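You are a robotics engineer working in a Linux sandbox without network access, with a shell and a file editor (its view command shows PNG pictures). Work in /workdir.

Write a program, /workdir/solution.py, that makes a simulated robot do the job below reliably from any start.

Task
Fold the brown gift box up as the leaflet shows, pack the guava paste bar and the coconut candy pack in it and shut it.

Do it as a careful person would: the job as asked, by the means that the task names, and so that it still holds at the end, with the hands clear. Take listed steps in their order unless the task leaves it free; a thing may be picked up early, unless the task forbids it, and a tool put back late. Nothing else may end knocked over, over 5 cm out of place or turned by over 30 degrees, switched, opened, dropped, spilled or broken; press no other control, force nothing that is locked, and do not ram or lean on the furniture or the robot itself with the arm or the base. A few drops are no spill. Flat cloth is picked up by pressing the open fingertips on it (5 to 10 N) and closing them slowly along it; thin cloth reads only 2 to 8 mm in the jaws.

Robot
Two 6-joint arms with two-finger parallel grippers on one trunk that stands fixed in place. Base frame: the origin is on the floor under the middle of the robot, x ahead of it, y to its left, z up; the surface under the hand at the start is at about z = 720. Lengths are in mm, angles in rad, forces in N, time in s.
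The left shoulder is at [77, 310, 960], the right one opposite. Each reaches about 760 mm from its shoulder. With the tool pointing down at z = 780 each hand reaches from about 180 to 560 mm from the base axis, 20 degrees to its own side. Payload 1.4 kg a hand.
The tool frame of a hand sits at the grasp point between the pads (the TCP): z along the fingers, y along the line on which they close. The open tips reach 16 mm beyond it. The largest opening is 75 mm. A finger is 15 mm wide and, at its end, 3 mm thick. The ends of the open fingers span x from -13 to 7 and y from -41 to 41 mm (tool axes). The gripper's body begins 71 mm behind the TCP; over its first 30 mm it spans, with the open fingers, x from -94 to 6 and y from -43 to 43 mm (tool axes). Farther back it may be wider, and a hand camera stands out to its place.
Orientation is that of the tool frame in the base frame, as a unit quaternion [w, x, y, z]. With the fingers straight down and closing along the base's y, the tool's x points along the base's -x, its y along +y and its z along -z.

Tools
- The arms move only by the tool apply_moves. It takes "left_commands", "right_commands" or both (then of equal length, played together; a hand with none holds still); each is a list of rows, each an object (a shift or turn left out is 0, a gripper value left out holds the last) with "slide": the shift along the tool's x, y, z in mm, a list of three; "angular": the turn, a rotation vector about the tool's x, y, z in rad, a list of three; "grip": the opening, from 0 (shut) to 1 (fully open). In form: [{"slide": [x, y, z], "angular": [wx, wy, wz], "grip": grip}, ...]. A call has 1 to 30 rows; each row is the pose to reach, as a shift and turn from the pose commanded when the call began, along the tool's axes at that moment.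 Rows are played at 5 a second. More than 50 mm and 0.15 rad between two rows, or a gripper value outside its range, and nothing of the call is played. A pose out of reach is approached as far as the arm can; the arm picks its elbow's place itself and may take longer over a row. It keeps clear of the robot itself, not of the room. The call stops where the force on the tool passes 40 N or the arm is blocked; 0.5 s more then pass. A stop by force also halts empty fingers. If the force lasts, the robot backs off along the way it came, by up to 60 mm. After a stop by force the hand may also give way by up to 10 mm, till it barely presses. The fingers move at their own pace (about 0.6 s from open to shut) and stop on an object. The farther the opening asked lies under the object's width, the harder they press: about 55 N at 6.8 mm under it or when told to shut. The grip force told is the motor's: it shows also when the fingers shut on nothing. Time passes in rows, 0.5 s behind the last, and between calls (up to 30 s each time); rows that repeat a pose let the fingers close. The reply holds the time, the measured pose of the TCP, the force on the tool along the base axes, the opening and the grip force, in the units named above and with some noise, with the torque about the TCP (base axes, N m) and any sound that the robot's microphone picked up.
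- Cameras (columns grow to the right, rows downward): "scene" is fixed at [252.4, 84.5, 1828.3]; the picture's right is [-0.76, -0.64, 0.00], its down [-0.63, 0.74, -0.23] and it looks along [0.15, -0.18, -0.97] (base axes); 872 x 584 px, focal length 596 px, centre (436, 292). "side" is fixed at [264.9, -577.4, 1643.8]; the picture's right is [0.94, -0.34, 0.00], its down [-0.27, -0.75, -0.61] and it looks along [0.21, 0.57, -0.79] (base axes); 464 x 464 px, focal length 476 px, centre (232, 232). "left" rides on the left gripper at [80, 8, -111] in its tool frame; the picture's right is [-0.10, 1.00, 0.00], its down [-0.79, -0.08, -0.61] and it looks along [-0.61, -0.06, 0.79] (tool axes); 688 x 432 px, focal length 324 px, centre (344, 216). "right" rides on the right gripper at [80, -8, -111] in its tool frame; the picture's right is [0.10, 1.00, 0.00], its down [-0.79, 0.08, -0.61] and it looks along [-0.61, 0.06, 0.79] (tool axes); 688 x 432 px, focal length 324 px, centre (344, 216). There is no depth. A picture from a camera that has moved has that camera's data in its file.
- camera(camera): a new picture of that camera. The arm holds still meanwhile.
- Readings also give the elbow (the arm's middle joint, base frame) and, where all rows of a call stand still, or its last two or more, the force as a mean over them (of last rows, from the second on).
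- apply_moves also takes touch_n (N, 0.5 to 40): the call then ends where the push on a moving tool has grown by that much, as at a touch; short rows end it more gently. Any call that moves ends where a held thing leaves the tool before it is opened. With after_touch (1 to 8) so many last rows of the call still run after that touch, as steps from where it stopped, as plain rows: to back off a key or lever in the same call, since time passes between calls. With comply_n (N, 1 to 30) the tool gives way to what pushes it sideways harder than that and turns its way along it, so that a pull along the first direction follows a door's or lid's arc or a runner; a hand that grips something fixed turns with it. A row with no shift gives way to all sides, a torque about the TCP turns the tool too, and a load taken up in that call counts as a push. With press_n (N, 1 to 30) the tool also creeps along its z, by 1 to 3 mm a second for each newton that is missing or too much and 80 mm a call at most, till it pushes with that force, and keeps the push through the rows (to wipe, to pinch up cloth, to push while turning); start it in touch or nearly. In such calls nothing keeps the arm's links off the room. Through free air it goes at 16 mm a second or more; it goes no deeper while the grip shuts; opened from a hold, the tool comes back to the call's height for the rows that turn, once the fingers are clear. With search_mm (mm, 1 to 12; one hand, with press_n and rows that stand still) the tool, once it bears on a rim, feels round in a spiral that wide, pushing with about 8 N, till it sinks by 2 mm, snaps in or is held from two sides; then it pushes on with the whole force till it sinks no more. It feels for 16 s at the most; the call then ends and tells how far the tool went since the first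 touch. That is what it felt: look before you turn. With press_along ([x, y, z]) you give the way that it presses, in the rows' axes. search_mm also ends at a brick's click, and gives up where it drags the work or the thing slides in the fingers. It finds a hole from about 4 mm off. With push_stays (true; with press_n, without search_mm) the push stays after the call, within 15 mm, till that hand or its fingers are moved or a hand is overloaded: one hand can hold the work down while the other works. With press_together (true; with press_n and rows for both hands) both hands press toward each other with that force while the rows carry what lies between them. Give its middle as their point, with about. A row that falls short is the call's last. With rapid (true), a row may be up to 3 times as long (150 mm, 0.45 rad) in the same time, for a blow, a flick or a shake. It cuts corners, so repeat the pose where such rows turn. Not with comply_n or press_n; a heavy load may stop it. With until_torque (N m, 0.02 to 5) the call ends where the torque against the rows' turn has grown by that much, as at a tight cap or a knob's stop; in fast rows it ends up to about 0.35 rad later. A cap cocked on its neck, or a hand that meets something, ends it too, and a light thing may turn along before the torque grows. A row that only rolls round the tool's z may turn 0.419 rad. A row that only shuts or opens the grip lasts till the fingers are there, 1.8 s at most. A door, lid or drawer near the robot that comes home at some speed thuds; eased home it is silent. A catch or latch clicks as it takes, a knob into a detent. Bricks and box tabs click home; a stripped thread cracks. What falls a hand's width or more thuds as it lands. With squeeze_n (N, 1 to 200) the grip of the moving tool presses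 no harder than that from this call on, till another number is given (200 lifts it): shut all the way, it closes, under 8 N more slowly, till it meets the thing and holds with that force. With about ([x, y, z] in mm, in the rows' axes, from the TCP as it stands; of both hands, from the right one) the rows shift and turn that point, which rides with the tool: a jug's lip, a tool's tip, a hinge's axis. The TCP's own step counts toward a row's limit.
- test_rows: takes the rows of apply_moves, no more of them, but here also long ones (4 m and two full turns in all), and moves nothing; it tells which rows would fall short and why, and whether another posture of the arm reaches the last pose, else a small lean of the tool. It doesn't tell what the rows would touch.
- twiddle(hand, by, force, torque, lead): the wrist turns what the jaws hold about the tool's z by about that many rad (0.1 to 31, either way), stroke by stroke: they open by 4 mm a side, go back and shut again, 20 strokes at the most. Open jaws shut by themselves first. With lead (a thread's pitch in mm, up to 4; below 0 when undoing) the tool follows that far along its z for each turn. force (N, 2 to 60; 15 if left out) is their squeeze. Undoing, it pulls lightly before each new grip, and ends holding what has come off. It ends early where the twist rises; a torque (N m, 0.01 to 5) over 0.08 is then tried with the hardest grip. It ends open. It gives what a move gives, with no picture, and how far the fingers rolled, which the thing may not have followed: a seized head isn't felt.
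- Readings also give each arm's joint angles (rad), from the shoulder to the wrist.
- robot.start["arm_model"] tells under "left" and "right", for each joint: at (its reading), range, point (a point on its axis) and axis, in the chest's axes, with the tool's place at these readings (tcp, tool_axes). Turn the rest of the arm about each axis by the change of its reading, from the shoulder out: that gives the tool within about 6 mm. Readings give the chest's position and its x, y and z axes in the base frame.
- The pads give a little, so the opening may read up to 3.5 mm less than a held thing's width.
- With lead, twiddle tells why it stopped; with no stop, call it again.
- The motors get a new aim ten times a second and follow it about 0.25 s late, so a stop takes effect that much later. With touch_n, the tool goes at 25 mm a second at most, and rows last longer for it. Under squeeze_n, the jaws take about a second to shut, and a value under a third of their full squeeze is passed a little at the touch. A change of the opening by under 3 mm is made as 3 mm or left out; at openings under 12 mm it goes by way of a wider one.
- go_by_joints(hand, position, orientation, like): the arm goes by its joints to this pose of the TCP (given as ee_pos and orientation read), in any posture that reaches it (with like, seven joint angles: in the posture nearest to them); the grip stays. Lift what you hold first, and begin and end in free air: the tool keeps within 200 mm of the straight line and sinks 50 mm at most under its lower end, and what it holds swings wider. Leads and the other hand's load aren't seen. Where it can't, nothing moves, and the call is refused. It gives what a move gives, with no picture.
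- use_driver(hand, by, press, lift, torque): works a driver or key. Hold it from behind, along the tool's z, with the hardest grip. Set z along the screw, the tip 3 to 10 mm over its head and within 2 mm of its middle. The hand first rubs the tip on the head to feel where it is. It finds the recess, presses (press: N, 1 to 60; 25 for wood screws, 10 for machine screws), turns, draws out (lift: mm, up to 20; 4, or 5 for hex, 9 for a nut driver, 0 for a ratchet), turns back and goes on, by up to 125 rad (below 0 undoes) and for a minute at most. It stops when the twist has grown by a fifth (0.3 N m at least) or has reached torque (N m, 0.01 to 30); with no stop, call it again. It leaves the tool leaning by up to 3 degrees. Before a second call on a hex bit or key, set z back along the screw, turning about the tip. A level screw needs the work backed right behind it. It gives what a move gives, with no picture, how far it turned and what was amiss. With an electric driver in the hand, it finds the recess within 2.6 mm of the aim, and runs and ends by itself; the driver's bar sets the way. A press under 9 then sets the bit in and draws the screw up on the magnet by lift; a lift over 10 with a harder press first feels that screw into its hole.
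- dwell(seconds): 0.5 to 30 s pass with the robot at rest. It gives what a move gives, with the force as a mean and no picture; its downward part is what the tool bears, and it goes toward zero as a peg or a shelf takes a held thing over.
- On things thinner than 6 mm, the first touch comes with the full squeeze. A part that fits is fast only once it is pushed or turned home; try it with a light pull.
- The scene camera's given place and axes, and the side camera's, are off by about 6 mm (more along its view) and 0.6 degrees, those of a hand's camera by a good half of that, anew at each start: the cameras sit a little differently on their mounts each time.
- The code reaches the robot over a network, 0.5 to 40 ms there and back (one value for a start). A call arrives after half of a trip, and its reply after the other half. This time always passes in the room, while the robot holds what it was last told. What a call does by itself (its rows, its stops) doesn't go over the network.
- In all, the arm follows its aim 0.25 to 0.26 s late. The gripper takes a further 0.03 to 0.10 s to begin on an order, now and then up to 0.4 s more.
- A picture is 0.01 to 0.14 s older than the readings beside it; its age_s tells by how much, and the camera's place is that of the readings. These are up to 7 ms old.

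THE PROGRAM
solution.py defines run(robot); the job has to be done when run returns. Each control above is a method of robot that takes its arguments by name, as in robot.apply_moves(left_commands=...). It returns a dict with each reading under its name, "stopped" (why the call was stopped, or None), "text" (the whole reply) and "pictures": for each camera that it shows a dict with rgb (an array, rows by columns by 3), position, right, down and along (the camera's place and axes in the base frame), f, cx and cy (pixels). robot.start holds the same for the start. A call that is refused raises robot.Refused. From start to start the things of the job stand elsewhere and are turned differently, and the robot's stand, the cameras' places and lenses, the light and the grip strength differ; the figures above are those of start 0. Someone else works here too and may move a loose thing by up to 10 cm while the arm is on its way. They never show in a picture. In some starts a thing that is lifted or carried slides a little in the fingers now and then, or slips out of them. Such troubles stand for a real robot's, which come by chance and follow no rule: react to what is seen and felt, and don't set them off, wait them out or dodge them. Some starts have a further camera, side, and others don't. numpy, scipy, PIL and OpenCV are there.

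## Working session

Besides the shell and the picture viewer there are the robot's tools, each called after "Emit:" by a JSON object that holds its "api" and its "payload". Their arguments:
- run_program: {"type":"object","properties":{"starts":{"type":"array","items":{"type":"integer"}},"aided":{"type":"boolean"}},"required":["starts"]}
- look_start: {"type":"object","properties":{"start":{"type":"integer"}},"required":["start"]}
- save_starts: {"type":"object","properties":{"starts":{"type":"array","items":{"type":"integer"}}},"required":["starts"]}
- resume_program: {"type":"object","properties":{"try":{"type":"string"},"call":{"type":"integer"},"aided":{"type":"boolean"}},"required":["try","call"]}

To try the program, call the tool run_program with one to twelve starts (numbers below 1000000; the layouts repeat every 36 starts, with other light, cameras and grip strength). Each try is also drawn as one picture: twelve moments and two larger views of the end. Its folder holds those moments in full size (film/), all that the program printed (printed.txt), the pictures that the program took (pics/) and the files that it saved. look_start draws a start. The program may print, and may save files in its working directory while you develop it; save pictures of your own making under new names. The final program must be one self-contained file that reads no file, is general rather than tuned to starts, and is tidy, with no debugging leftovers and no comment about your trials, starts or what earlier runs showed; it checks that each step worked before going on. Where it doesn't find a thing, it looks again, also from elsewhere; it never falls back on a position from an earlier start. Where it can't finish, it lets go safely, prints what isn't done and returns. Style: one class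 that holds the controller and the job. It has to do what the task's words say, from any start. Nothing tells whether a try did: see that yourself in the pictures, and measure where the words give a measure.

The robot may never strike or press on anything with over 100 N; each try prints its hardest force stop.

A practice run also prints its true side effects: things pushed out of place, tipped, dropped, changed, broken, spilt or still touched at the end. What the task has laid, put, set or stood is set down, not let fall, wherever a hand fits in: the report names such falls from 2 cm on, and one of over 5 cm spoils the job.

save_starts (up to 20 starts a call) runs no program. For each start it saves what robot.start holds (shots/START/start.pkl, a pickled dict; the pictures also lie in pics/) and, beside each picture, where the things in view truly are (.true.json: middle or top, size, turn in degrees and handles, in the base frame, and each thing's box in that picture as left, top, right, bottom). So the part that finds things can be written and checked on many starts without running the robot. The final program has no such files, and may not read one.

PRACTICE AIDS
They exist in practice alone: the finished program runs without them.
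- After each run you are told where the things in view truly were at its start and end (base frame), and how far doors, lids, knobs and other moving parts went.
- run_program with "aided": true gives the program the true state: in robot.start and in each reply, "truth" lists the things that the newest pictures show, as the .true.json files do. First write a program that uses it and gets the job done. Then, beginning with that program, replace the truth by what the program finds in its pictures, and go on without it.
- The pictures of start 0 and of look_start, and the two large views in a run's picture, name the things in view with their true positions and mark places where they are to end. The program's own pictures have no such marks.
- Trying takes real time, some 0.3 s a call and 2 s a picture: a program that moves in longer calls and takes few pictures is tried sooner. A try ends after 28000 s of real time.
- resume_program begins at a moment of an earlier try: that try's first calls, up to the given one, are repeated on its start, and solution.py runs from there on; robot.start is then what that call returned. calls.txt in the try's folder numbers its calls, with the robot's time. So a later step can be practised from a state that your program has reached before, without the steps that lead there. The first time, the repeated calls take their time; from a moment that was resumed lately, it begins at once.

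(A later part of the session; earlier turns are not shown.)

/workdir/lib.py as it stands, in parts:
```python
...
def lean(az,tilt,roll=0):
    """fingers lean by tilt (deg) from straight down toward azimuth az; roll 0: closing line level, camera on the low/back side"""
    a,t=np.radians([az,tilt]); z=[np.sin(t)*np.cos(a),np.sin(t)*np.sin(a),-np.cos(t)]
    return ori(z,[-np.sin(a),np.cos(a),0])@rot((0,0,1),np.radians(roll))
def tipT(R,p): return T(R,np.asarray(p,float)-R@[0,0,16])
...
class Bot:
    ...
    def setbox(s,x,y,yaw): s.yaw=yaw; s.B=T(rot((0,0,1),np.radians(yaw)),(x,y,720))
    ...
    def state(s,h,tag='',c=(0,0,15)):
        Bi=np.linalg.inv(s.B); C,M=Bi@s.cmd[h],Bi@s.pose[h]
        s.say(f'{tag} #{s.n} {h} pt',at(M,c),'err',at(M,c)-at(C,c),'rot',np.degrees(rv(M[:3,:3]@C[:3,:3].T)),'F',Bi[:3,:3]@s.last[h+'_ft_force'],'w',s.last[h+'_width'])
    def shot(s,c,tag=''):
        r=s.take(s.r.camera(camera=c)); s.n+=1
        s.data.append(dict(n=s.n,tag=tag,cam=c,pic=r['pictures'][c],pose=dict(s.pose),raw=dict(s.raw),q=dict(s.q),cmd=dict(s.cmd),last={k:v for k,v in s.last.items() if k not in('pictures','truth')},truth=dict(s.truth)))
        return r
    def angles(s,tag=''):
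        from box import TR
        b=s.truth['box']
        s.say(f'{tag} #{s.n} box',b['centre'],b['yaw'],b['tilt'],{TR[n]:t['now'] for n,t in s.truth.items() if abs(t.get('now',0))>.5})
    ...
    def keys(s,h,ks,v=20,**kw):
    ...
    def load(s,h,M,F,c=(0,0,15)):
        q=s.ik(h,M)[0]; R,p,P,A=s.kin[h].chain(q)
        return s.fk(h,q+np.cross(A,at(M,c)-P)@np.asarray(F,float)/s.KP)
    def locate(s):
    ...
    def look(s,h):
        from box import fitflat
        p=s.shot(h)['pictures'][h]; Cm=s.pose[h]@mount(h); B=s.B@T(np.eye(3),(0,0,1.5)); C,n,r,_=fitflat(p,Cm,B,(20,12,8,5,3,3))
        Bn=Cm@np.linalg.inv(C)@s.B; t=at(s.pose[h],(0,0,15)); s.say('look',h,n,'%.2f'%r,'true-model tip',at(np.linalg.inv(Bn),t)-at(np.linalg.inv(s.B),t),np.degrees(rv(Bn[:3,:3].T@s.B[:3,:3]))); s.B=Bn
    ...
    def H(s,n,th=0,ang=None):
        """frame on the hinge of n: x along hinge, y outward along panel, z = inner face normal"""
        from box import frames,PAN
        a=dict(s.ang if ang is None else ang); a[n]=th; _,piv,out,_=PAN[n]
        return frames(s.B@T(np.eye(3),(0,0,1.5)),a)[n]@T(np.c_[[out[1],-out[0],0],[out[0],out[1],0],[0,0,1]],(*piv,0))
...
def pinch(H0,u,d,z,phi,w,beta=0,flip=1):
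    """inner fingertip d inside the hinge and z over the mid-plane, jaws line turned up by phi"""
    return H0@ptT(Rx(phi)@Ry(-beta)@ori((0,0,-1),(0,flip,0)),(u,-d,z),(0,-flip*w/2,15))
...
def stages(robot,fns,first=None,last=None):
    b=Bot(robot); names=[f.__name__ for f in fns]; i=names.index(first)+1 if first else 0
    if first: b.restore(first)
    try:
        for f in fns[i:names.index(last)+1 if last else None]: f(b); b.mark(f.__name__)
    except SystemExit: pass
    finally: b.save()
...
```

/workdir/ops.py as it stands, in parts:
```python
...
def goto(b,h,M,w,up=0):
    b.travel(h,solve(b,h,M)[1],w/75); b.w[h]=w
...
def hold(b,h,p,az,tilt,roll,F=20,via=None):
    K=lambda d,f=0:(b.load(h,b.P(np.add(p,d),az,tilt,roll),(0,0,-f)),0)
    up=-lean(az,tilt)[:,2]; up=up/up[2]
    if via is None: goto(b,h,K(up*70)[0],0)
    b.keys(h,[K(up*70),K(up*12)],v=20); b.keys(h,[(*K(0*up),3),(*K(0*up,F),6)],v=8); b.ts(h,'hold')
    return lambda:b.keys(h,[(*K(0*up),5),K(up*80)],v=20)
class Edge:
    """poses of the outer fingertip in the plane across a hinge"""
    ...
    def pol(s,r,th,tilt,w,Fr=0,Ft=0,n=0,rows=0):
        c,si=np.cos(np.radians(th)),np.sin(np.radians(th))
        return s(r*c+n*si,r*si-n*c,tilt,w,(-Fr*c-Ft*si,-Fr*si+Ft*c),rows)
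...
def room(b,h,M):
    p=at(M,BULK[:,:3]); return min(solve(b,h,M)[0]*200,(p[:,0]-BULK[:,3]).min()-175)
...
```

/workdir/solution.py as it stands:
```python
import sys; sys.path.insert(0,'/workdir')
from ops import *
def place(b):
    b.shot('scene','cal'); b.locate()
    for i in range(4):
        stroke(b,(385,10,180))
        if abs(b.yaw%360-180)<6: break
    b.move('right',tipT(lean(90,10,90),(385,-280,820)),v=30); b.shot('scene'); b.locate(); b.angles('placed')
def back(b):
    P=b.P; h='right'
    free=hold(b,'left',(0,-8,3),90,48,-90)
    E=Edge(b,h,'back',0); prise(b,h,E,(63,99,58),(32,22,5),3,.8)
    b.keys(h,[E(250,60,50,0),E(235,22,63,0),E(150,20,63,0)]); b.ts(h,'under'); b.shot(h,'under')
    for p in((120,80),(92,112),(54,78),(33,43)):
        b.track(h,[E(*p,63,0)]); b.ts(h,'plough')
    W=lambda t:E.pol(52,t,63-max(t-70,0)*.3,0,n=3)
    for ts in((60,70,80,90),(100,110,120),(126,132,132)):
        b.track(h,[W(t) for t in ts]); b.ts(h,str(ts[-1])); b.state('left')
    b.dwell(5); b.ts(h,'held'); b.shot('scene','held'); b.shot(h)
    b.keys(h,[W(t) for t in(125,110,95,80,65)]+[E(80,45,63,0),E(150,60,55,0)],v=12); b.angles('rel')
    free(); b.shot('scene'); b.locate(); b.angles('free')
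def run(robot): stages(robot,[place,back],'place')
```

```bash
cd /workdir; cat util.py show.py geo.py tips.py; ls runs; ls runs/024_start15; cat runs/030_start15/log.txt; cat runs/029_start15/log.txt
```

```text
import json,glob,pickle,numpy as np,cv2
from PIL import Image
def start(s): return pickle.load(open(f'/workdir/shots/{s}/start.pkl','rb'))
def truth(s):
    things={}
    for f in glob.glob(f'/workdir/shots/{s}/pics/*.true.json'):
        for t in json.load(open(f))['things']: things.setdefault(t['name'],t)
    return things
def proj(p,P):
    d=np.asarray(P,float)-p['position']
    z=d@p['along']
    return np.stack([p['cx']+p['f']*(d@p['right'])/z,p['cy']+p['f']*(d@p['down'])/z],-1)
def rect(p,c,yaw,z,xr,yr,k):
    xs=np.arange(xr[0],xr[1],1/k); ys=np.arange(yr[1],yr[0],-1/k)
    X,Y=np.meshgrid(xs,ys); a=np.radians(yaw)
    P=np.stack([c[0]+X*np.cos(a)-Y*np.sin(a),c[1]+X*np.sin(a)+Y*np.cos(a),0*X+z],-1)
    uv=proj(p,P).astype(np.float32)
    return cv2.remap(p['rgb'],uv[...,0]-.5,uv[...,1]-.5,cv2.INTER_CUBIC)
def sheet(ims,cols,name,w=None):
    ims=[Image.fromarray(np.ascontiguousarray(i)) for i in ims]
    if w: ims=[i.resize((w,int(i.height*w/i.width)),Image.LANCZOS) for i in ims]
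    W=max(i.width for i in ims);H=max(i.height for i in ims)
    S=Image.new('RGB',(cols*W,-(-len(ims)//cols)*H))
    for k,i in enumerate(ims): S.paste(i,(k%cols*W,k//cols*H))
    S.save('/workdir/v/'+name+'.png')
def data(n): return pickle.load(open(glob.glob(f'/workdir/runs/{n:03d}_*/data.pkl')[0],'rb'))
import sys; from util import *
d=sorted(glob.glob('/workdir/runs/*'))[-1]
print(d); print(open(d+'/log.txt').read())
try:
    D=pickle.load(open(d+'/data.pkl','rb')); ims=[]
    for x in [x for x in D if x["tag"]!="cal"]:
        im=x['pic']['rgb'].copy()
        if x['cam'] in('left','right'): im=np.ascontiguousarray(im[::-1,::-1])
        cv2.putText(im,f"{x['n']} {x['tag']}",(5,20),0,.7,(255,255,0),2); ims.append(cv2.resize(im,(int(im.shape[1]*330/im.shape[0]),330),interpolation=cv2.INTER_AREA))
    sheet(ims,3,'a')
except Exception as e: print(e)
from util import *; from lib import *; from box import *; from reach import solve,K
from scipy.spatial import cKDTree
def seg(a,b,r,n=None):
    a,b=np.array(a,float),np.array(b,float); n=n or int(np.linalg.norm(b-a)/(r*.6))+2
    return np.c_[np.linspace(a,b,n),np.full(n,r)]
def hand_pts(w):
    S=[]
    for s in(1,-1):
        for z in np.arange(16,-57,-4.):
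            d=16-z; th=np.interp(d,[0,25,66,72],[3,6,19,19]); x0=np.interp(d,[0,37,50,62,72],[-8,-41,-56,-80,-88])
            for x in np.linspace(x0,5,int((5-x0)/5)+2):
                for y in(0,th): S.append((x,s*(w/2+y),z,0))
    for x in np.linspace(-86,-2,8):
        for y in np.linspace(-35,35,7):
            for z in(-63,-78): S.append((x,y,z,8))
    return np.vstack([S,seg((-44,0,-100),(-44,0,-170),31),seg((-60,0,-166),(-90,0,-166),31),seg((-15,0,-120),(80,0,-120),12),[(83,0,-119,22)]])
HP={w:hand_pts(w) for w in(0,20,50,75)}
def arm_pts(h,q,w=75):
    R,p,P,A=K[h].chain(q); H=HP[min(HP,key=lambda k:abs(k-w))].copy(); H[:,:3]=H[:,:3]@R.T+p
    j6=p+R@[-84,0,-166]
    return np.vstack([H,seg(P[3],j6,32),seg(P[3]-A[3]*25,P[3]+A[3]*25,33),seg(P[2],P[3],36),seg(P[1],P[2],42)])
def gap(a,b):
    d=np.linalg.norm(a[:,None,:3]-b[None,:,:3],axis=2)-a[:,3,None]-b[None,:,3]; return d.min()
def panel_gap(a,B,ang):
    out={}
    for n,M in frames(B,ang).items():
        p=at(np.linalg.inv(M),a[:,:3]); poly=PAN[n][3]; e=np.roll(poly,-1,0)-poly; nr=np.c_[e[:,1],-e[:,0]]/np.linalg.norm(e,axis=1)[:,None]
        d2=np.maximum((np.einsum('pkj,kj->pk',p[:,None,:2]-poly,nr)).max(1),0)
        out[n]=(np.hypot(d2,p[:,2])-1.5-a[:,3]).min()
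    return out
def check(B,ang={},tag='',**hands):
    pts={}; s=tag
    for h,(M,w) in hands.items():
        m,q=solve(h,M)
        if q is None: print(tag,h,'unreachable'); return
        pts[h]=a=arm_pts(h,q,w); wx=K[h].chain(q)[2][3]
        g=panel_gap(a,B,ang)
        s+=f' | {h} lim {m:.2f} j5 {wx.round(0)} low {(a[a[:,3]>0,2]-a[a[:,3]>0,3]).min()-720:.0f} near '+','.join(f'{n}:{v:.0f}' for n,v in g.items() if v<8 and (n in ang or v<-2))
    if len(pts)==2: s+=f' | gap {gap(*pts.values()):.0f}'
    print(s); return pts
def view(pts,B,ang,eyes=((-500,-300,450),(0,-650,250),(650,0,250))):
    ims=[]
    for e in eyes:
        c=at(B,(0,0,60)); e=at(B,e); z=unit(c-e); x=unit(np.cross(z,[0,0,1])); C=T(np.c_[x,np.cross(z,x),z],e); p=dict(f=700,cx=300,cy=260,rgb=np.full((420,600,3),255,np.uint8))
        items=[]
        for n,M in frames(B,ang).items():
            P=at(M,np.c_[PAN[n][3],np.zeros(len(PAN[n][3]))]); items.append((np.linalg.norm(P.mean(0)-e)+(300 if P[:,2].max()<725 else 0),'p',project(p,C,P),None))
        for h,a in pts.items():
            for s in a:
                d=(s[:3]-e)@z
                if d>100: items.append((d,h,project(p,C,s[:3]),max(1.5,s[3])*700/d))
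        im=p['rgb']
        for d,k,uv,r in sorted(items,key=lambda t:-t[0]):
            if k=='p': cv2.fillPoly(im,[uv.astype(np.int32)],(210,170,120)); cv2.polylines(im,[uv.astype(np.int32)],True,(90,60,20))
            else: g=int(np.clip(200-(d-450)*.5,40,230)); cv2.circle(im,tuple(uv.astype(int)),int(r),(g,g//2,g//2) if k=='left' else (g//2,g//2,g),-1)
        ims.append(im)
    return ims
from util import *; from lib import *; from box import *
from scipy.optimize import minimize
def nominal(h):
    s=1 if h=='left' else -1
    z=unit([-.607,-.06*s,.792]); x=unit([-.099*s,.995,0]); x=unit(x-z*(x@z)); return T(np.c_[x,np.cross(z,x),z],(80,8*s,-111))
def sil(sh,w=75):
    xf,zt,t0,b,xb,sl=sh; L=22; segs=[]
    for s in(1,-1):
        V=np.array([[xf,t0+b*L,zt-L],[xf,t0,zt],[xf,0,zt],[xb,0,zt],[xb-sl*12,0,zt-12]])*[1,s,1]+[0,s*w/2,0]
        for a,c,n in zip(V,V[1:],(14,3,8,8)):
            t=np.linspace(.12,.88,n)[:,None] if n>3 else np.array([[.3],[.5],[.7]]*2); segs.append(np.c_[a+t*(c-a),np.tile(unit(c-a)*s,(len(t),1))])
    S=np.vstack(segs); return S[:,:3],S[:,3:]
def score(p,G,C,sh,d):
    P,Tn=sil(sh); P=P[None]+np.atleast_2d(d)[:,None]
    uv=project(p,C,P); t=project(p,C,P+Tn)-uv; t/=np.linalg.norm(t,axis=-1,keepdims=True)
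    g=sample(G[0],uv)*t[...,1,None]-sample(G[1],uv)*t[...,0,None]
    return np.sqrt(np.linalg.norm(g,axis=-1)+1e-3).mean(-1)
def grads(p,sg=1.):
    im=cv2.GaussianBlur(np.log(p['rgb'].astype(np.float32)+20),(0,0),sg); return np.gradient(im,axis=1),np.gradient(im,axis=0)
def fit(p,C,sh):
    r=np.arange(-9,9.1,.75); D=np.stack(np.meshgrid(r,r,np.arange(-9,9.1,1.5)),-1).reshape(-1,3)@C[:3,:3].T
    d=D[score(p,grads(p,1.3),C,sh,D).argmax()]; G=grads(p,.8)
    o=minimize(lambda d:-score(p,G,C,sh,d)[0],d,method='Nelder-Mead',options=dict(initial_simplex=d+np.r_[[[0,0,0]],np.eye(3)*.6],xatol=.02)); return o.x,-o.fun,G
if __name__=='__main__':
    np.set_printoptions(precision=2)
    pics=[]
    for s in range(36):
        S=start(s)
        for h in('left','right'): pics.append((S['pictures'][h],nominal(h),np.linalg.inv(T(Rq(S[h+'_orientation']),S[h+'_ee_pos']))@camT(S['pictures'][h])))
    for k in(0,1):
        M=np.array([x[2] for x in pics[k::2]]); print(M.mean(0).round(4).tolist(),M[:,:3,3].std(0))
    sh=np.array([5,16,2.,.14,-8,.9])
    for it in range(3):
        F=[fit(p,C,sh) for p,C,_ in pics]; d=np.array([f[0] for f in F]); q=np.array([f[1] for f in F])
        print(sh,'mean',d.mean(0),np.median(d,0),'sd',d.std(0),q.mean(),q.min())
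        m=d.mean(0); sh[[0,4]]+=m[0]; sh[1]+=m[2]; d[:,[0,2]]-=m[[0,2]]
        o=minimize(lambda x:-sum(score(p,f[2],C,x,dd)[0] for (p,C,_),f,dd in zip(pics,F,d)),sh,method='Powell',options=dict(xtol=.01,ftol=1e-4)); sh=o.x
    ims=[]
    for (p,C,_),dd in list(zip(pics,d))[:12]:
        k=3; im=cv2.resize(p['rgb'],None,fx=k,fy=k,interpolation=cv2.INTER_CUBIC); uv=project(p,C,sil(sh)[0]+dd)
        for u in uv: cv2.circle(im,tuple(np.round((u+.5)*k-.5).astype(int)),0,(0,255,0),-1)
        for i in(16,52):
            u=((uv[i]+.5)*k).astype(int); ims.append(im[u[1]-30:u[1]+130,u[0]-95:u[0]+95][::-1,::-1])
    sheet(ims,8,'b'); print(sh, d[30:32])
003_start9
004_start15
005_start15
006_start15
007_start15
008_start15
009_start15
010_start15
011_start15
012_start15
013_start15
014_start15
015_start15
016_start15
017_start15
018_start15
019_start15
020_start15
021_start15
022_start15
023_start15
024_start15
025_start15
026_start15
027_start15
028_start15
029_start15
030_start15
calls.txt
data.pkl
film
film.png
log.txt
pics
printed.txt
solution.py
hold #27 left pt [  2.5 -11.7   0.3] off aim [-34.1  54.5  72.2] push [ -0.    1.4 -20. ] w 0.0
      #27 box [386.0, 8.0, 721.0] -176.0 0 {}
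push #31 right pt [ -1.1 267.3   1.2] off aim [-2.1 21.9  2.9] push [ 0.  -4.2 -2.6] w 45.0
      #31 box [386.0, 8.0, 721.0] -176.0 0 {}
prised #33 right pt [ -2.9 178.7 155.8] off aim [ 0.1 -0.4  1.2] push [ 0.   0.3 -0.5] w 44.5
      #33 box [386.0, 8.0, 721.0] -176.0 0 {'back': 3.3}
  let go #34 box [386.0, 8.0, 721.0] -176.0 0 {'back': 3.3}
under #35 right pt [  1.3 202.3  19.3] off aim [ 1.3  0.8 -2.2] push [-0.7 -0.2  0. ] w 0.0
      #35 box [386.0, 8.0, 721.0] -176.0 0 {'back': 3.3}
plough #37 right pt [  0.1 171.4  81.2] off aim [ 0.1 -0.1 -0.3] push [-0.6 -0.1  0.1] w 0.0
      #37 box [386.0, 8.0, 721.0] -176.0 0 {'back': 3.3}
plough #38 right pt [  0.4 144.2 114. ] off aim [0.4 0.7 0.5] push [-0.2 -0.5  0.1] w 0.0
      #38 box [386.0, 8.0, 721.0] -176.0 0 {'back': 3.3}
plough #39 right pt [ -1.6 105.1  83.6] off aim [-1.7 -0.4  4.1] push [ 0.3 -1.1 -0.4] w 0.0
      #39 box [386.0, 8.0, 721.0] -176.0 0 {'back': 3.3}
plough #40 right pt [ 0.3 83.3 45.5] off aim [ 0.3 -1.2  1. ] push [ 0.3 -0.5 -0.5] w 0.0
      #40 box [386.0, 8.0, 721.0] -176.0 0 {'back': 3.3}
90 #44 right pt [ 2.1 55.5 52.3] off aim [ 2.1  1.  -1.2] push [0.3 0.7 0.1] w 0.0
      #44 box [386.0, 8.0, 721.0] -176.0 0 {'back': 3.3}
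 #44 left pt [  2.6 -11.7   0.3] err [-34.   54.5  72.3] rot [17.4  3.8 -1.9] F [-0.2  0.3 20.5] w 0.0
120 #47 right pt [-1.2 27.3 48.3] off aim [-1.2 -0.8  0.2] push [-0.1  0.5  0.3] w 0.0
      #47 box [386.0, 8.0, 721.0] -176.0 0 {'back': 3.3}
 #47 left pt [  2.6 -11.7   0.3] err [-34.   54.5  72.3] rot [17.4  3.8 -1.9] F [-0.2  0.4 20.7] w 0.0
132 #50 right pt [-0.  19.  42.4] off aim [-0.   0.1  0.2] push [ 0.  -0.4 -0.5] w 0.0
      #50 box [386.0, 8.0, 721.0] -176.0 0 {'back': 3.3}
 #50 left pt [  2.6 -11.7   0.3] err [-34.   54.5  72.3] rot [17.4  3.8 -1.9] F [-0.6 -1.2 20.8] w 0.0
held #51 right pt [-0.  19.  42.4] off aim [-0.   0.1  0.2] push [ 0.  -0.4 -0.5] w 0.0
      #51 box [386.0, 8.0, 721.0] -176.0 0 {'back': 3.3}
rel #54 box [386.0, 8.0, 721.0] -176.0 0 {'back': 3.3}
free #56 box [386.0, 8.0, 725.0] -176.0 3 {'back': 3.4}
== mark back call 56
stroke (40, (-108, -82)) (40, (108, 82)) [ 14.4  51.5 -50. ]
  aimed [ 375.4  -24.5 -146.5]
  got #8 box [366.0, -33.0, 722.0] -135.0 0 {}
stroke (40, (-108, -82)) (40, (102, 166)) [ 19.   42.8 -45.4]
  aimed [ 385.   10. -180.]
  got #15 box [384.0, 2.0, 722.0] -171.0 0 {}
stroke (40, (-108, -82)) (40, (102, 166)) [ 1.4  8.  -9.2]
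  aimed [ 385.   10. -180.]
  got #22 box [386.0, 8.0, 722.0] -176.0 0 {}
placed #24 box [386.0, 8.0, 722.0] -176.0 0 {}
== mark place call 24
hold #27 left pt [  3.1 -11.8   0.5] off aim [-33.5  54.5  72.4] push [ -0.1   1.6 -20.1] w 0.0
      #27 box [386.0, 8.0, 721.0] -176.0 0 {}
push #30 right pt [ -0.9 266.6   1.7] off aim [-2.1 26.3  3. ] push [ 0.1 -5.  -2.9] w 60.8
      #30 box [386.0, 8.0, 721.0] -176.0 0 {}
lift #31 right pt [  0.6 265.9  33.4] off aim [-3.  17.1 -3.7] push [ 0.3 -4.1 -0.5] w 60.5
      #31 box [386.0, 8.0, 721.0] -176.0 0 {'back': 4.5, 'lid': 4.6, 'tuck': 1.1}
tilt #32 right pt [  1.1 253.4  43.5] off aim [ 0.3 -0.1  1. ] push [ 0.1 -0.3  0.1] w 60.2
      #32 box [386.0, 8.0, 721.0] -176.0 0 {'tuck': 1.1}
high #35 right pt [  0.8 167.7 124.6] off aim [ 0.8  1.2 -1.9] push [-0.1 -0.1  0.3] w 60.2
      #35 box [386.0, 8.0, 721.0] -176.0 0 {'tuck': 1.1}
out #37 right pt [ -0.9 291.   53.2] off aim [-0.9 -0.5  1.7] push [ 0.4 -0.  -0.3] w 60.2
      #37 box [386.0, 8.0, 721.0] -176.0 0 {'tuck': 1.1}
under #38 right pt [  1.3 192.6  29.6] off aim [ 1.3  1.1 -1.9] push [-0.1 -0.1  0.1] w 0.0
      #38 box [386.0, 8.0, 721.0] -176.0 0 {'tuck': 1.1}
plough #39 right pt [ -0.1 171.8  81.2] off aim [-0.1  0.3 -0.3] push [ 0.1 -0.1  0.3] w 0.0
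      #39 box [386.0, 8.0, 721.0] -176.0 0 {'tuck': 1.1}
plough #40 right pt [  0.1 143.5 113.9] off aim [0.1 0.  0.4] push [-0.3 -0.7  0.2] w 0.0
      #40 box [386.0, 8.0, 721.0] -176.0 0 {'tuck': 1.1}
plough #41 right pt [ -1.3 105.   83.7] off aim [-1.3 -0.5  4.3] push [ 0.1 -1.1 -0.5] w 0.0
      #41 box [386.0, 8.0, 721.0] -176.0 0 {'tuck': 1.1}
plough #42 right pt [ 0.5 83.3 44.9] off aim [ 0.4 -1.2  0.5] push [ 0.4 -0.1 -0.3] w 0.0
      #42 box [386.0, 8.0, 721.0] -176.0 0 {'tuck': 1.1}
90 #46 right pt [-0.6 54.3 54.5] off aim [-0.6 -0.2  1. ] push [-0.2 -0.1 -0.1] w 0.0
      #46 box [386.0, 8.0, 721.0] -176.0 0 {'tuck': 1.1}
 #46 left pt [  3.3 -11.5   0.5] err [-33.3  54.8  72.4] rot [17.2  3.4 -2. ] F [-0.2 -1.2 21.2] w 0.0
120 #49 right pt [-1.1 27.6 49.1] off aim [-1.1 -0.5  1. ] push [0.1 0.7 0.2] w 0.0
      #49 box [386.0, 8.0, 721.0] -176.0 0 {'tuck': 1.1}
 #49 left pt [  3.3 -11.5   0.5] err [-33.3  54.8  72.4] rot [17.2  3.4 -2. ] F [ 0.9 -0.8 20. ] w 0.0
132 #52 right pt [-0.6 19.6 42.3] off aim [-0.6  0.6  0.1] push [-0. -1. -1.] w 0.0
      #52 box [386.0, 8.0, 721.0] -176.0 0 {'tuck': 1.1}
 #52 left pt [  3.4 -11.4   0.4] err [-33.2  54.9  72.3] rot [17.2  3.4 -2. ] F [-0.1 -0.4 21.1] w 0.0
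held #53 right pt [-0.7 18.4 42.9] off aim [-0.7 -0.5  0.7] push [-0.  -0.7 -0.8] w 0.0
      #53 box [386.0, 8.0, 721.0] -176.0 0 {'tuck': 1.1}
rel #56 box [386.0, 8.0, 721.0] -176.0 0 {'tuck': 1.1}
free #58 box [386.0, 8.0, 721.0] -176.0 0 {'tuck': 1.1}
== mark back call 58
```

View /workdir/start0/pics/000_scene.png

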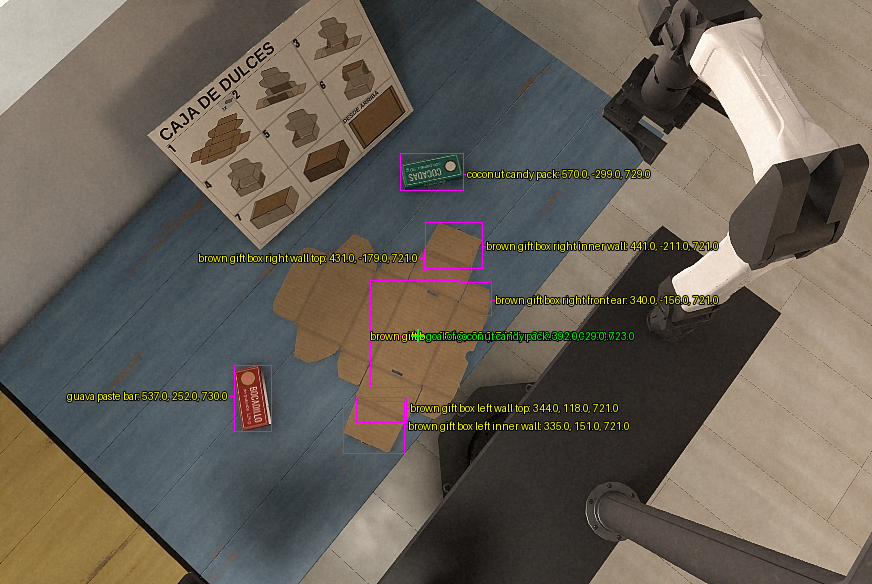

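```bash
cd /workdir; cat runs/023_start15/solution.py; echo ------; cat runs/024_start15/solution.py; echo -----; cat runs/022_start15/solution.py; cat reach.py; cat runs/024_start15/log.txt
```

```text
import sys; sys.path.insert(0,'/workdir')
from lib import *
def run(robot):
    b=Bot(robot); b.setbox(361,-76,-96.3); P=b.P
    b.move('left',tipT(lean(-90,30),(400,330,900)),v=40)
    b.shot('scene','cal'); b.locate()
    def Q(z,phi,w=75,F=0,share=0,d=10,g=None): return b.load('right',pinch(b.H('front',0),-30,d,z,phi,w,3+max(phi-15,0)*.4,1),(0,0,-F),(0,-w/2+share*w,15)),g or w
    b.move('right',Q(60,-3)[0],Q(20,-3)[0],grip=1,v=30,hold=2); b.look('right')
    b.keys('right',[Q(10,-2.5),(*Q(1,-2.5),4)],v=5); b.keys('right',[(*Q(1,-2.5,F=16,share=.25),5)])
    b.keys('right',[Q(1,-2.5,w,16,.25,d=min(10,w-60)) for w in(72,69,66,63,60,57,57)])
    b.keys('right',[(*Q(1+3*np.sin(np.radians(p)),p,58,21,0,d=-3,g=57),2) for p in(0,8,15,21,27,35,42,50,56)]); b.angles('peak')
    b.keys('right',[(b.cmd['right'],75,3)])
    b.move('right',Q(2,56,d=3)[0],Q(6,50,d=9)[0],Q(6,0,d=9)[0],v=15); b.angles('free')
    def G(th,phi,a=21,F=0,sq=0):
        m=np.radians(90-th+phi); w=min(a*np.tan(m)+3/np.cos(m),72); H=b.H('front',0); t=np.radians(th)
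        M=H@ptT(Rx(phi)@Ry(-3)@ori((0,0,-1),(0,1,0)),(-30,62.5*np.cos(t)+1.5*np.sin(t),62.5*np.sin(t)-1.5*np.cos(t)),(0,w/2,15-a))
        return b.load('right',M,(0,0,-F)),(0 if sq else w)
    def st(t): b.state('right',t); b.angles(); b.say('   g',b.last['right_grasp_force'])
    b.locate(); cur=23
    b.keys('right',[(*G(t,0,F=6*min(1,(t-cur)/20)),2) for t in np.r_[np.arange(cur,85,8.)]]); st('mid')
    b.keys('right',[(*G(90,0,F=4,sq=1),6)]); st('grip')
    b.setbox(420,-50,165); b.keys('right',[G(90,0,F=0,sq=1)],v=12); st('carried'); b.shot('scene')
    for top,wait in((120,0),(120,25),(140,0),(155,0),(155,25)):
        b.keys('right',[G(t,t-90,F=7,sq=1) for t in np.linspace(90,top,(top-90)//4)]+[(*G(top,top-90,F=7,sq=1),2)])
        st(f'top{top}')
        if wait: b.take(robot.dwell(seconds=wait)); b.angles('waited')
        else: b.shot('scene',str(top))
        b.keys('right',[G(t,t-90,F=2,sq=1) for t in np.linspace(top,90,(top-90)//5)])
        b.keys('right',[(G(90,0,sq=1)[0],75,5)]); b.angles('  rel')
        b.take(robot.dwell(seconds=5)); b.angles('  rel')
        b.locate()
        if top==155 and wait: break
        b.keys('right',[(*G(90,0,F=3,sq=1),8)])
    b.take(robot.dwell(seconds=30)); b.angles('later'); b.shot('scene')
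    b.save()
------
import sys; sys.path.insert(0,'/workdir')
from ops import *
def front(b):
    b.move('left',tipT(lean(-90,30),(400,330,900)),v=40)
    b.shot('scene','cal'); b.locate()
    pinchlift(b,'right','front',-30,1)
    g=lambda *a,**k:G(b,'right','front',-30,1,*a,**k)
    b.locate(); cur=b.ang['front']
    b.keys('right',[(*g(t,0,F=6*min(1,(t-cur)/20)),2) for t in np.r_[np.arange(cur,85,8.)]]); b.st('right','mid')
    b.keys('right',[(*g(90,0,F=4,sq=1),6)]); b.st('right','grip')
    b.setbox(385,10,180); b.keys('right',[g(90,0,sq=1)],v=12); b.st('right','carried')
    b.keys('right',[g(t,t-90,F=8,sq=1) for t in np.linspace(90,137,10)]); b.dwell(6); b.st('right','top')
    b.keys('right',[g(t,t-90,F=2,sq=1) for t in np.linspace(137,86,8)])
    b.keys('right',[(b.cmd['right'],60,4)]); b.shift('right',(0,0,70)); b.angles('rel')
    b.move('right',b.P((0,330,110),-90,50,90),grip=0,v=35); b.w['right']=0
    b.shot('scene','front'); b.locate()
def back(b):
    P=b.P; th=b.ang['front']
    def F(r,t): return face(b.H('front',t),0,r,0,flip)
    flip=max((1,-1),key=lambda f:(face(b.H('front',th),0,42,0,f)[:3,:3].T@P((0,0,0),90,10,-90)[:3,:3]).trace())
    b.keys('left',[(F(130,th),50)],v=35); b.keys('left',[(F(42,th),50),(F(42,th),0,6)],v=12); b.st('left','grip')
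    b.keys('left',[(F(42,th-24),0)],v=5); b.st('left','rock')
    b.move('right',P((0,300,28),-90,63,90),P((0,200,28),-90,63,90),v=20); b.shot('left','under'); b.shot('scene')
    b.keys('left',[(F(42,th-12),0),(F(42,th-12),45,4),(F(90,th-6),45)],v=10); b.angles('let go')
    K=lambda z,f=0,y=-12:b.load('left',P((0,y,z),90,22,-90),(0,0,-f))
    b.keys('left',[(K(85,0,-25),0),(K(55,0,-20),0,4),(K(15),0)],v=15); b.keys('left',[(K(3),0,3),(K(3,22),0,5)],v=6); b.st('left','hold'); b.shot('scene')
    for p in((0,175,80),(0,143,115),(0,105,78),(0,84,43)):
        b.move('right',P(p,-90,63,90),v=12); b.st('right','plough')
    def W(t,f):
        H=b.H('back',t); return b.load('right',T(P((0,0,0),-90,63-max(t-70,0)*.3,90)[:3,:3],(0,0,0))@np.eye(4) if 0 else ptT(P((0,0,0),-90,63-max(t-70,0)*.3,90)[:3,:3],at(H,(0,52,-3))),H[:3,2]*f)
    for ts in((60,70,80,90),(100,110,120),(125,130,133)):
        b.keys('right',[(W(t,9*(.34*t+9+(t>110)*15)/52),0,2) for t in ts]); b.st('right',str(ts[-1])); b.state('left')
    b.dwell(6); b.st('right','held'); b.shot('scene','held'); b.shot('right')
    b.keys('right',[(W(t,0),0) for t in(125,110,95,80,65)]+[(P((0,130,45),-90,63,90),0),(P((0,200,60),-90,55,90),0)],v=12); b.angles('rel')
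    b.keys('left',[(K(3),0,2),(K(80,0,-25),0),(P((0,-100,130),90,25,-90),0)],v=15); b.shot('scene'); b.locate(); b.angles('free')
def run(robot): stages(robot,[front,back])
-----
import sys; sys.path.insert(0,'/workdir')
from lib import *
def run(robot):
    b=Bot(robot); b.setbox(361,-76,-96.3); P=b.P
    b.shot('scene','cal'); b.locate()
    def Q(z,phi,w=75,F=0,share=0,d=10,g=None): return b.load('right',pinch(b.H('front',0),-30,d,z,phi,w,3+max(phi-15,0)*.4,1),(0,0,-F),(0,-w/2+share*w,15)),g or w
    b.move('right',Q(60,-3)[0],Q(20,-3)[0],grip=1,v=30,hold=2); b.look('right')
    b.keys('right',[Q(10,-2.5),(*Q(1,-2.5),4)],v=5); b.keys('right',[(*Q(1,-2.5,F=16,share=.25),5)])
    b.keys('right',[Q(1,-2.5,w,16,.25,d=min(10,w-60)) for w in(72,69,66,63,60,57,57)])
    b.keys('right',[(*Q(1+3*np.sin(np.radians(p)),p,58,21,0,d=-3,g=57),2) for p in(0,8,15,21,27,35,42,50,56)]); b.angles('peak')
    b.keys('right',[(b.cmd['right'],75,3)])
    b.move('right',Q(2,56,d=3)[0],Q(6,50,d=9)[0],Q(6,0,d=9)[0],v=15); b.angles('free')
    def G(th,phi,a=21,F=0,sq=0):
        m=np.radians(90-th+phi); w=min(a*np.tan(m)+3/np.cos(m),72); H=b.H('front',0); t=np.radians(th)
        M=H@ptT(Rx(phi)@Ry(-3)@ori((0,0,-1),(0,1,0)),(-30,62.5*np.cos(t)+1.5*np.sin(t),62.5*np.sin(t)-1.5*np.cos(t)),(0,w/2,15-a))
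        return b.load('right',M,(0,0,-F)),(0 if sq else w)
    def st(t): b.state('right',t); b.angles(); b.say('   g',b.last['right_grasp_force'])
    b.locate(); cur=23
    b.keys('right',[(*G(t,0,F=6*min(1,(t-cur)/20)),2) for t in np.r_[np.arange(cur,85,8.)]]); st('mid')
    b.keys('right',[(*G(90,0,F=4,sq=1),6)]); st('grip')
    b.setbox(420,-50,165); b.keys('right',[G(90,0,F=0,sq=1)],v=12); st('carried'); b.shot('scene')
    for top,wait in((120,0),(120,25),(140,0),(155,0),(155,25)):
        b.keys('right',[G(t,t-90,F=7,sq=1) for t in np.linspace(90,top,(top-90)//4)]+[(*G(top,top-90,F=7,sq=1),2)])
        st(f'top{top}')
        if wait: b.take(robot.dwell(seconds=wait)); b.angles('waited')
        else: b.shot('scene',str(top))
        b.keys('right',[G(t,t-90,F=2,sq=1) for t in np.linspace(top,90,(top-90)//5)])
        b.keys('right',[(G(90,0,sq=1)[0],75,5)]); b.angles('  rel')
        b.take(robot.dwell(seconds=5)); b.angles('  rel')
        b.locate()
        if top==155 and wait: break
        b.keys('right',[(*G(90,0,F=3,sq=1),8)])
    b.take(robot.dwell(seconds=30)); b.angles('later'); b.shot('scene')
    b.save()
from util import *; from lib import *
S=start(15); K={h:Kin(S['arm_model'][h]) for h in('left','right')}
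def solve(h,M):
    best=None
    for q0 in ([0,.8,1.2,.9,1.57,0],[0,.6,2,-.3,1.57,0],[.5,.8,1.5,0,1.,1],[.5,.8,1.5,0,2.1,-1],[.5,.8,1.5,0,1.,-1],[.5,.8,1.5,0,2.1,1]):
        q,ok=K[h].ik(M[:3,:3],M[:3,3],q0); q=(q+np.pi)%(2*np.pi)-np.pi
        if ok:
            m=min((q-LIM[0]).min(),(LIM[1]-q).min())
            if best is None or m>best[0]: best=(m,q)
            if m>0: break
    return best or (-9,None)
if __name__=='__main__':
  for p in((300,-20),(400,0),(500,0),(400,-200),(560,-110)):
    print('right hand tip at',p,'rows: tilt; cols: az -180..150 step 30; letters: roll 0(o) 90(+) -90(-) 180(x)')
    for tilt in(0,15,30,45,60,70):
        print('%3d'%tilt,' '.join(''.join(ch if solve('right',tipT(lean(az,tilt,r),(*p,730)))[0]>0 else '.' for ch,r in zip('o+-x',(0,90,-90,180))) for az in range(-180,180,30)))
look right 88 0.21 true-model tip [ 2.2 -1.1 -0.8] [-0.6  0.9  0.2]
peak #8 box [362.0, -76.0, 721.0] -97.0 0 {'front': 54.9}
free #11 box [361.0, -77.0, 722.0] -96.0 0 {'front': 27.4}
   !! ['stopped in row 8 (right hand): the held thing left the tool; the commanded pose is now the measured one']
   !! ['stopped in row 6 (right hand): the held thing left the tool; the commanded pose is now the measured one']
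   !! ['stopped in row 4 (right hand): the held thing left the tool; the commanded pose is now the measured one']
mid #15 right pt [ 26.7 -58.5  36.9] err [-5.3  4.2  3.1] rot [0.9 1.2 0.1] F [ 0.3 -1.   0.7] w 6.2
      #15 box [362.0, -74.0, 721.0] -96.0 0 {'front': 80.5}
grip #16 right pt [ 26.7 -55.3  38.5] err [-4.2 -0.1  1.4] rot [-0.   0.8  0.2] F [ 2.2 -3.1  3. ] w 2.5
      #16 box [356.0, -73.0, 722.0] -95.0 1 {'front': 89.8, 'back': 0.7}
carried #17 right pt [ 28.3 -49.7  44.3] err [-0.6  1.8  1.3] rot [-0.2 -0.1  0.5] F [6.7 9.1 2.2] w 2.5
      #17 box [386.0, 8.0, 726.0] -179.0 3 {'front': 86.4, 'back': 2.9}
top #19 right pt [ 29.2 -18.9  25.1] err [-14.7 -22.1  30.2] rot [-6.1  2.8  0.8] F [-0.9 -0.7  6.3] w 2.5
      #19 box [385.0, 4.0, 721.0] 180.0 0 {'fearL': -2.1, 'fearR': -2.1, 'front': 136.2}
rel #22 box [385.0, 5.0, 722.0] -180.0 0 {'fearL': -1.3, 'outerL': 0.6, 'bearL': 0.6, 'fearR': -1.3, 'front': 79.7}
== mark front call 24
grip #26 left pt [  1.  -57.5  44.5] err [1.  1.5 1.7] rot [ 0.2  0.1 -0.3] F [-0.7  0.   0.4] w 2.5
      #26 box [386.0, 5.0, 722.0] -180.0 0 {'fearL': -1.3, 'bearL': 0.6, 'fearR': -1.3, 'front': 78.7}
rock #27 left pt [  0.3 -73.4  38.5] err [0.3 1.8 2.3] rot [-0.5  0.4  0. ] F [ 0.4 -0.   1.6] w 2.5
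      #27 box [386.0, 4.0, 722.0] -179.0 0 {'fearL': -1.3, 'bearL': 0.6, 'fearR': -1.3, 'front': 55.7}
let go #31 box [386.0, 4.0, 722.0] -180.0 0 {'fearL': -1.3, 'bearL': 0.6, 'fearR': -1.3, 'front': 64.8}
hold #33 left pt [  3.1 -15.7   0.2] err [-31.4  53.9  58. ] rot [12.9  3.4  0.5] F [-1.2  0.  20.4] w 0.0
      #33 box [386.0, 4.0, 721.0] -180.0 0 {'fearL': -1.3, 'bearL': 0.6, 'fearR': -1.3, 'front': 64.8}
plough #35 right pt [  2.4 176.2  74.5] err [ 2.4  1.2 -5.5] rot [ 0.3 -1.2  0.2] F [-2.8  2.  -0.8] w 0.0
      #35 box [386.0, 4.0, 721.0] -180.0 0 {'fearL': -1.3, 'bearL': 0.6, 'fearR': -1.3, 'front': 64.8}
plough #36 right pt [  1.8 144.3 109.8] err [ 1.8  1.3 -5.2] rot [ 0.2 -1.2 -0.3] F [-2.1  0.6  0.2] w 0.0
      #36 box [386.0, 4.0, 721.0] -180.0 0 {'fearL': -1.3, 'bearL': 0.6, 'fearR': -1.3, 'front': 64.8}
plough #37 right pt [  1.2 106.4  78.5] err [1.2 1.4 0.5] rot [ 0.1 -0.5 -0.1] F [0.3 0.8 1.2] w 0.0
      #37 box [386.0, 4.0, 721.0] -180.0 0 {'fearL': -1.3, 'bearL': 0.6, 'fearR': -1.3, 'front': 64.8}
plough #38 right pt [ 1.4 86.  43.4] err [1.4 2.  0.4] rot [-0.1 -0.4 -0.1] F [-3.1 -0.3  0.5] w 0.0
      #38 box [386.0, 4.0, 721.0] -180.0 0 {'fearL': -1.3, 'bearL': 0.6, 'fearR': -1.3, 'front': 64.8}
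90 #39 right pt [ 5.7 41.  61.5] err [ 3.   0.8 -3.5] rot [-0.2 -1.1 -0.2] F [-4.2  0.4 -3. ] w 0.0
      #39 box [386.0, 4.0, 721.0] -180.0 0 {'fearL': -1.3, 'bearL': 0.6, 'fearR': -1.3, 'front': 64.8}
 #39 left pt [  3.6 -15.1   0.1] err [-30.9  54.5  57.9] rot [13.1  3.4  0.2] F [ 0.4  0.9 21.3] w 0.0
120 #40 right pt [ 7.7 12.9 45.9] err [1.8 0.5 0.4] rot [-0.4 -0.6  0.1] F [1.2 0.8 1.7] w 0.0
      #40 box [386.0, 4.0, 721.0] -180.0 0 {'fearL': -1.3, 'bearL': 0.6, 'fearR': -1.3, 'front': 64.8}
 #40 left pt [  3.6 -15.    0.1] err [-30.9  54.6  57.9] rot [13.1  3.4  0.2] F [-1.   0.2 21.2] w 0.0
133 #41 right pt [11.  10.6 27.6] err [ 3.2  1.5 -0.7] rot [-0.4 -0.7 -0. ] F [0.9 0.3 1.6] w 0.0
      #41 box [386.0, 4.0, 721.0] -180.0 0 {'fearL': -1.3, 'bearL': 0.6, 'fearR': -1.3, 'front': 64.8}
 #41 left pt [  3.6 -15.    0.1] err [-30.9  54.6  57.9] rot [13.1  3.4  0.2] F [-0.2 -0.1 21.2] w 0.0
held #42 right pt [10.9 10.5 27.6] err [ 3.1  1.4 -0.7] rot [-0.4 -0.7 -0. ] F [1.6 1.3 1.2] w 0.0
      #42 box [386.0, 4.0, 721.0] -180.0 0 {'fearL': -1.3, 'bearL': 0.6, 'fearR': -1.3, 'front': 64.8}
rel #45 box [386.0, 4.0, 721.0] -180.0 0 {'fearL': -1.3, 'bearL': 0.6, 'fearR': -1.3, 'front': 64.8}
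free #47 box [386.0, 4.0, 721.0] -180.0 0 {'fearL': -1.3, 'bearL': 0.6, 'fearR': -1.3, 'front': 64.8}
== mark back call 47
```

```bash
cd /workdir; cat > fake.py <<'E'
from ops import *
import util
class R:
    start=util.start(15)
def bot():
    import os; os.chdir('/workdir/v'); b=Bot(R); b.ang={}; return b
E
cat > t.py <<'E'
from fake import *
b=bot()
for bx in(385,410,430):
  b.setbox(bx,10,180)
  for h,n,u in(('left','back',100),('right','back',-100),('right','back',100),('right','front',-50),('right','tuck',0),('left','front',-50)):
    for flip in(1,-1):
        print(bx,h,n,u,flip,[[int(room(b,h,pinch(b.H(n,0),u,3,1,ph,62,be*(1 if n!='front' else -1),flip))) if room(b,h,pinch(b.H(n,0),u,3,1,ph,62,be*(1 if n!='front' else -1),flip))>-99 else None for ph in(0,25,45,56)] for be in(-20,-10,0,10)])
E
python3 t.py
```

```text
385 left back 100 1 [[-69, -69, -69, -69], [-43, -43, -43, -43], [-14, -24, -21, -13], [-29, -46, -49, -42]]
385 left back 100 -1 [[-37, -37, -37, -37], [-19, -19, -19, -19], [3, 3, 3, 3], [27, 27, 27, 27]]
385 right back -100 1 [[None, None, None, None], [None, None, None, None], [None, None, None, None], [None, None, None, None]]
385 right back -100 -1 [[162, 113, None, None], [163, None, None, None], [86, None, None, None], [None, None, None, None]]
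385 right back 100 1 [[-69, None, None, None], [-43, None, None, None], [-44, None, None, None], [-63, None, None, None]]
385 right back 100 -1 [[-37, -37, -37, -37], [-19, -19, -19, -48], [3, 3, -3, -88], [27, 27, -33, None]]
385 right front -50 1 [[12, 12, 12, 12], [30, 30, 30, 30], [53, 53, 53, 53], [48, 77, 77, 77]]
385 right front -50 -1 [[-19, -19, -19, -19], [-9, -13, -5, 6], [-20, -31, -26, -14], [-34, -52, -54, -46]]
385 right tuck 0 1 [[None, None, None, None], [None, None, None, None], [None, None, None, None], [None, None, None, None]]
385 right tuck 0 -1 [[62, 62, 62, 62], [80, 80, 80, 75], [103, 103, 80, 28], [127, 101, 33, -18]]
385 left front -50 1 [[12, 12, 12, -13], [30, 30, 21, -58], [53, 53, -17, None], [77, 51, -70, None]]
385 left front -50 -1 [[-63, None, None, None], [-75, None, None, None], [-89, None, None, None], [None, None, None, None]]
410 left back 100 1 [[-44, -44, -44, -44], [-18, -18, -18, -18], [-25, -36, -32, -22], [-39, -58, -62, -55]]
410 left back 100 -1 [[-12, -12, -12, -12], [5, 5, 5, 5], [28, 28, 28, 28], [52, 52, 52, 52]]
410 right back -100 1 [[None, None, None, None], [None, None, None, None], [None, None, None, None], [None, None, None, None]]
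410 right back -100 -1 [[187, 68, None, None], [125, None, None, None], [-7, None, None, None], [None, None, None, None]]
410 right back 100 1 [[-44, None, None, None], [-42, None, None, None], [-57, None, None, None], [-75, None, None, None]]
410 right back 100 -1 [[-12, -12, -12, -24], [5, 5, 5, -65], [28, 28, -16, None], [52, 52, -58, None]]
410 right front -50 1 [[37, 37, 37, 37], [55, 55, 55, 55], [78, 78, 78, 78], [None, 102, 102, 102]]
410 right front -50 -1 [[-11, -10, 1, 5], [-19, -24, -14, -1], [-30, -41, -36, -24], [-43, -62, -65, -57]]
410 right tuck 0 1 [[None, None, None, None], [None, None, None, None], [None, None, None, None], [None, None, None, None]]
410 right tuck 0 -1 [[87, 87, 87, 87], [105, 105, 105, 68], [128, 128, 68, 13], [135, 86, 15, -46]]
410 left front -50 1 [[37, 37, 37, -22], [55, 55, 10, None], [78, 78, -40, None], [102, 35, None, None]]
410 left front -50 -1 [[-77, None, None, None], [-87, None, None, None], [None, None, None, None], [None, None, None, None]]
430 left back 100 1 [[-24, -24, -24, -24], [-21, -27, -18, -6], [-33, -45, -41, -30], [-47, -67, -71, -65]]
430 left back 100 -1 [[7, 7, 7, 7], [25, 25, 25, 25], [48, 48, 48, 48], [72, 72, 72, 72]]
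430 right back -100 1 [[None, None, None, None], [None, None, None, None], [None, None, None, None], [None, None, None, None]]
430 right back -100 -1 [[165, 1, None, None], [86, None, None, None], [None, None, None, None], [None, None, None, None]]
430 right back 100 1 [[-40, None, None, None], [-53, None, None, None], [-67, None, None, None], [-83, None, None, None]]
430 right back 100 -1 [[7, 7, 7, -31], [25, 25, 9, None], [48, 48, -31, None], [72, 48, None, None]]
430 right front -50 1 [[57, 57, 57, 57], [75, 75, 75, 75], [44, 98, 98, 98], [None, 122, 122, 114]]
430 right front -50 -1 [[-19, -18, -4, 9], [-27, -31, -21, -7], [-37, -48, -43, -31], [-50, -69, -73, -66]]
430 right tuck 0 1 [[None, None, None, None], [None, None, None, None], [None, None, None, None], [None, None, None, None]]
430 right tuck 0 -1 [[107, 107, 107, 96], [125, 125, 115, 60], [148, 128, 57, -1], [121, 72, -5, None]]
430 left front -50 1 [[57, 57, 50, -33], [75, 75, 0, None], [98, 69, None, None], [120, 19, None, None]]
430 left front -50 -1 [[-87, None, None, None], [-96, None, None, None], [None, None, None, None], [None, None, None, None]]
```

```bash
cd /workdir; cat >> ops.py <<'E'
def pinchlift(b,h,n,u,flip,R=62.5,top=56,beta=3,grow=0,look=True,wait=3,gap=6):
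    def Q(z,phi,w,d,F=0,share=0,g=None): return b.load(h,pinch(b.H(n,0),u,d,z,phi,w,beta+max(phi-15,0)*grow,flip),(0,0,-F),(0,flip*(-w/2+share*w),15)),g or w
    w0=min(75,R+gap+8); d0=w0-R-gap
    goto(b,h,Q(80,-2.5,w0,d0)[0],w0); b.keys(h,[(*Q(20,-2.5,w0,d0),5)],v=20)
    if look: b.look(h)
    b.keys(h,[Q(10,-2.5,w0,d0),(*Q(1,-2.5,w0,d0),4),(*Q(1,-2.5,w0,d0,16,.25),5)],v=5)
    ws=list(np.arange(w0-3,R-5.6,-3)); b.keys(h,[Q(1,-2.5,w,min(d0,w-R+2.5),16,.25) for w in ws+ws[-1:]])
    for ps in np.array_split(np.linspace(0,top,int(top/6)+1),1):
        b.keys(h,[(*Q(1+3*np.sin(np.radians(p)),p,R-4.5,-3,21,0,g=R-5.5),2) for p in ps])
    b.dwell(wait); b.angles('peak')
    b.keys(h,[(b.cmd[h],75,3)]); b.keys(h,[Q(2,top,75,3),Q(6,top-6,75,9),Q(8,8,75,9),Q(80,8,75,5)],v=20); b.angles('free')
def away(b,h,y=300,z=900):
    s=1 if h=='left' else -1; goto(b,h,tipT(lean(-s*90,20,-s*90),(380,s*y,z)),b.w.get(h,75))
E
cat > solution.py <<'E'
import sys; sys.path.insert(0,'/workdir')
from ops import *
def place(b): pass
def lifts(b):
    away(b,'left'); b.shot('scene','cal'); b.locate()
    pinchlift(b,'right','front',-40,1,top=50); away(b,'right'); b.shot('scene','cal'); b.locate()
    pinchlift(b,'left','back',100,-1,R=59.5,top=45,beta=5); b.shot('left','ear'); b.shot('scene'); b.locate()
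def back(b):
    P=b.P; h='right'
    free=hold(b,'left',(0,-8,3),90,48,-90)
    E=Edge(b,h,'back',0)
    goto(b,h,E(260,80,55,0)[0],0)
    b.keys(h,[E(250,20,63,0),E(235,12,63,0),E(190,12,63,0),E(150,20,63,0)]); b.ts(h,'under'); b.shot(h,'under')
    for p in((120,80),(92,112),(54,78),(33,43)):
        b.track(h,[E(*p,63,0)]); b.ts(h,'plough')
    W=lambda t:E.pol(52,t,63-max(t-70,0)*.3,0,n=3)
    for ts in((60,70,80,90),(100,110,120),(126,132,132)):
        b.track(h,[W(t) for t in ts]); b.ts(h,str(ts[-1])); b.state('left')
    b.dwell(5); b.ts(h,'held'); b.shot('scene','held'); b.shot(h)
    b.keys(h,[W(t) for t in(125,110,95,80,65)]+[E(80,45,63,0),E(150,60,55,0)],v=12); b.angles('rel')
    free(); b.shot('scene'); b.locate(); b.angles('free')
def run(robot): stages(robot,[place,lifts,back],'place')
E
```

```text
(no output)
```

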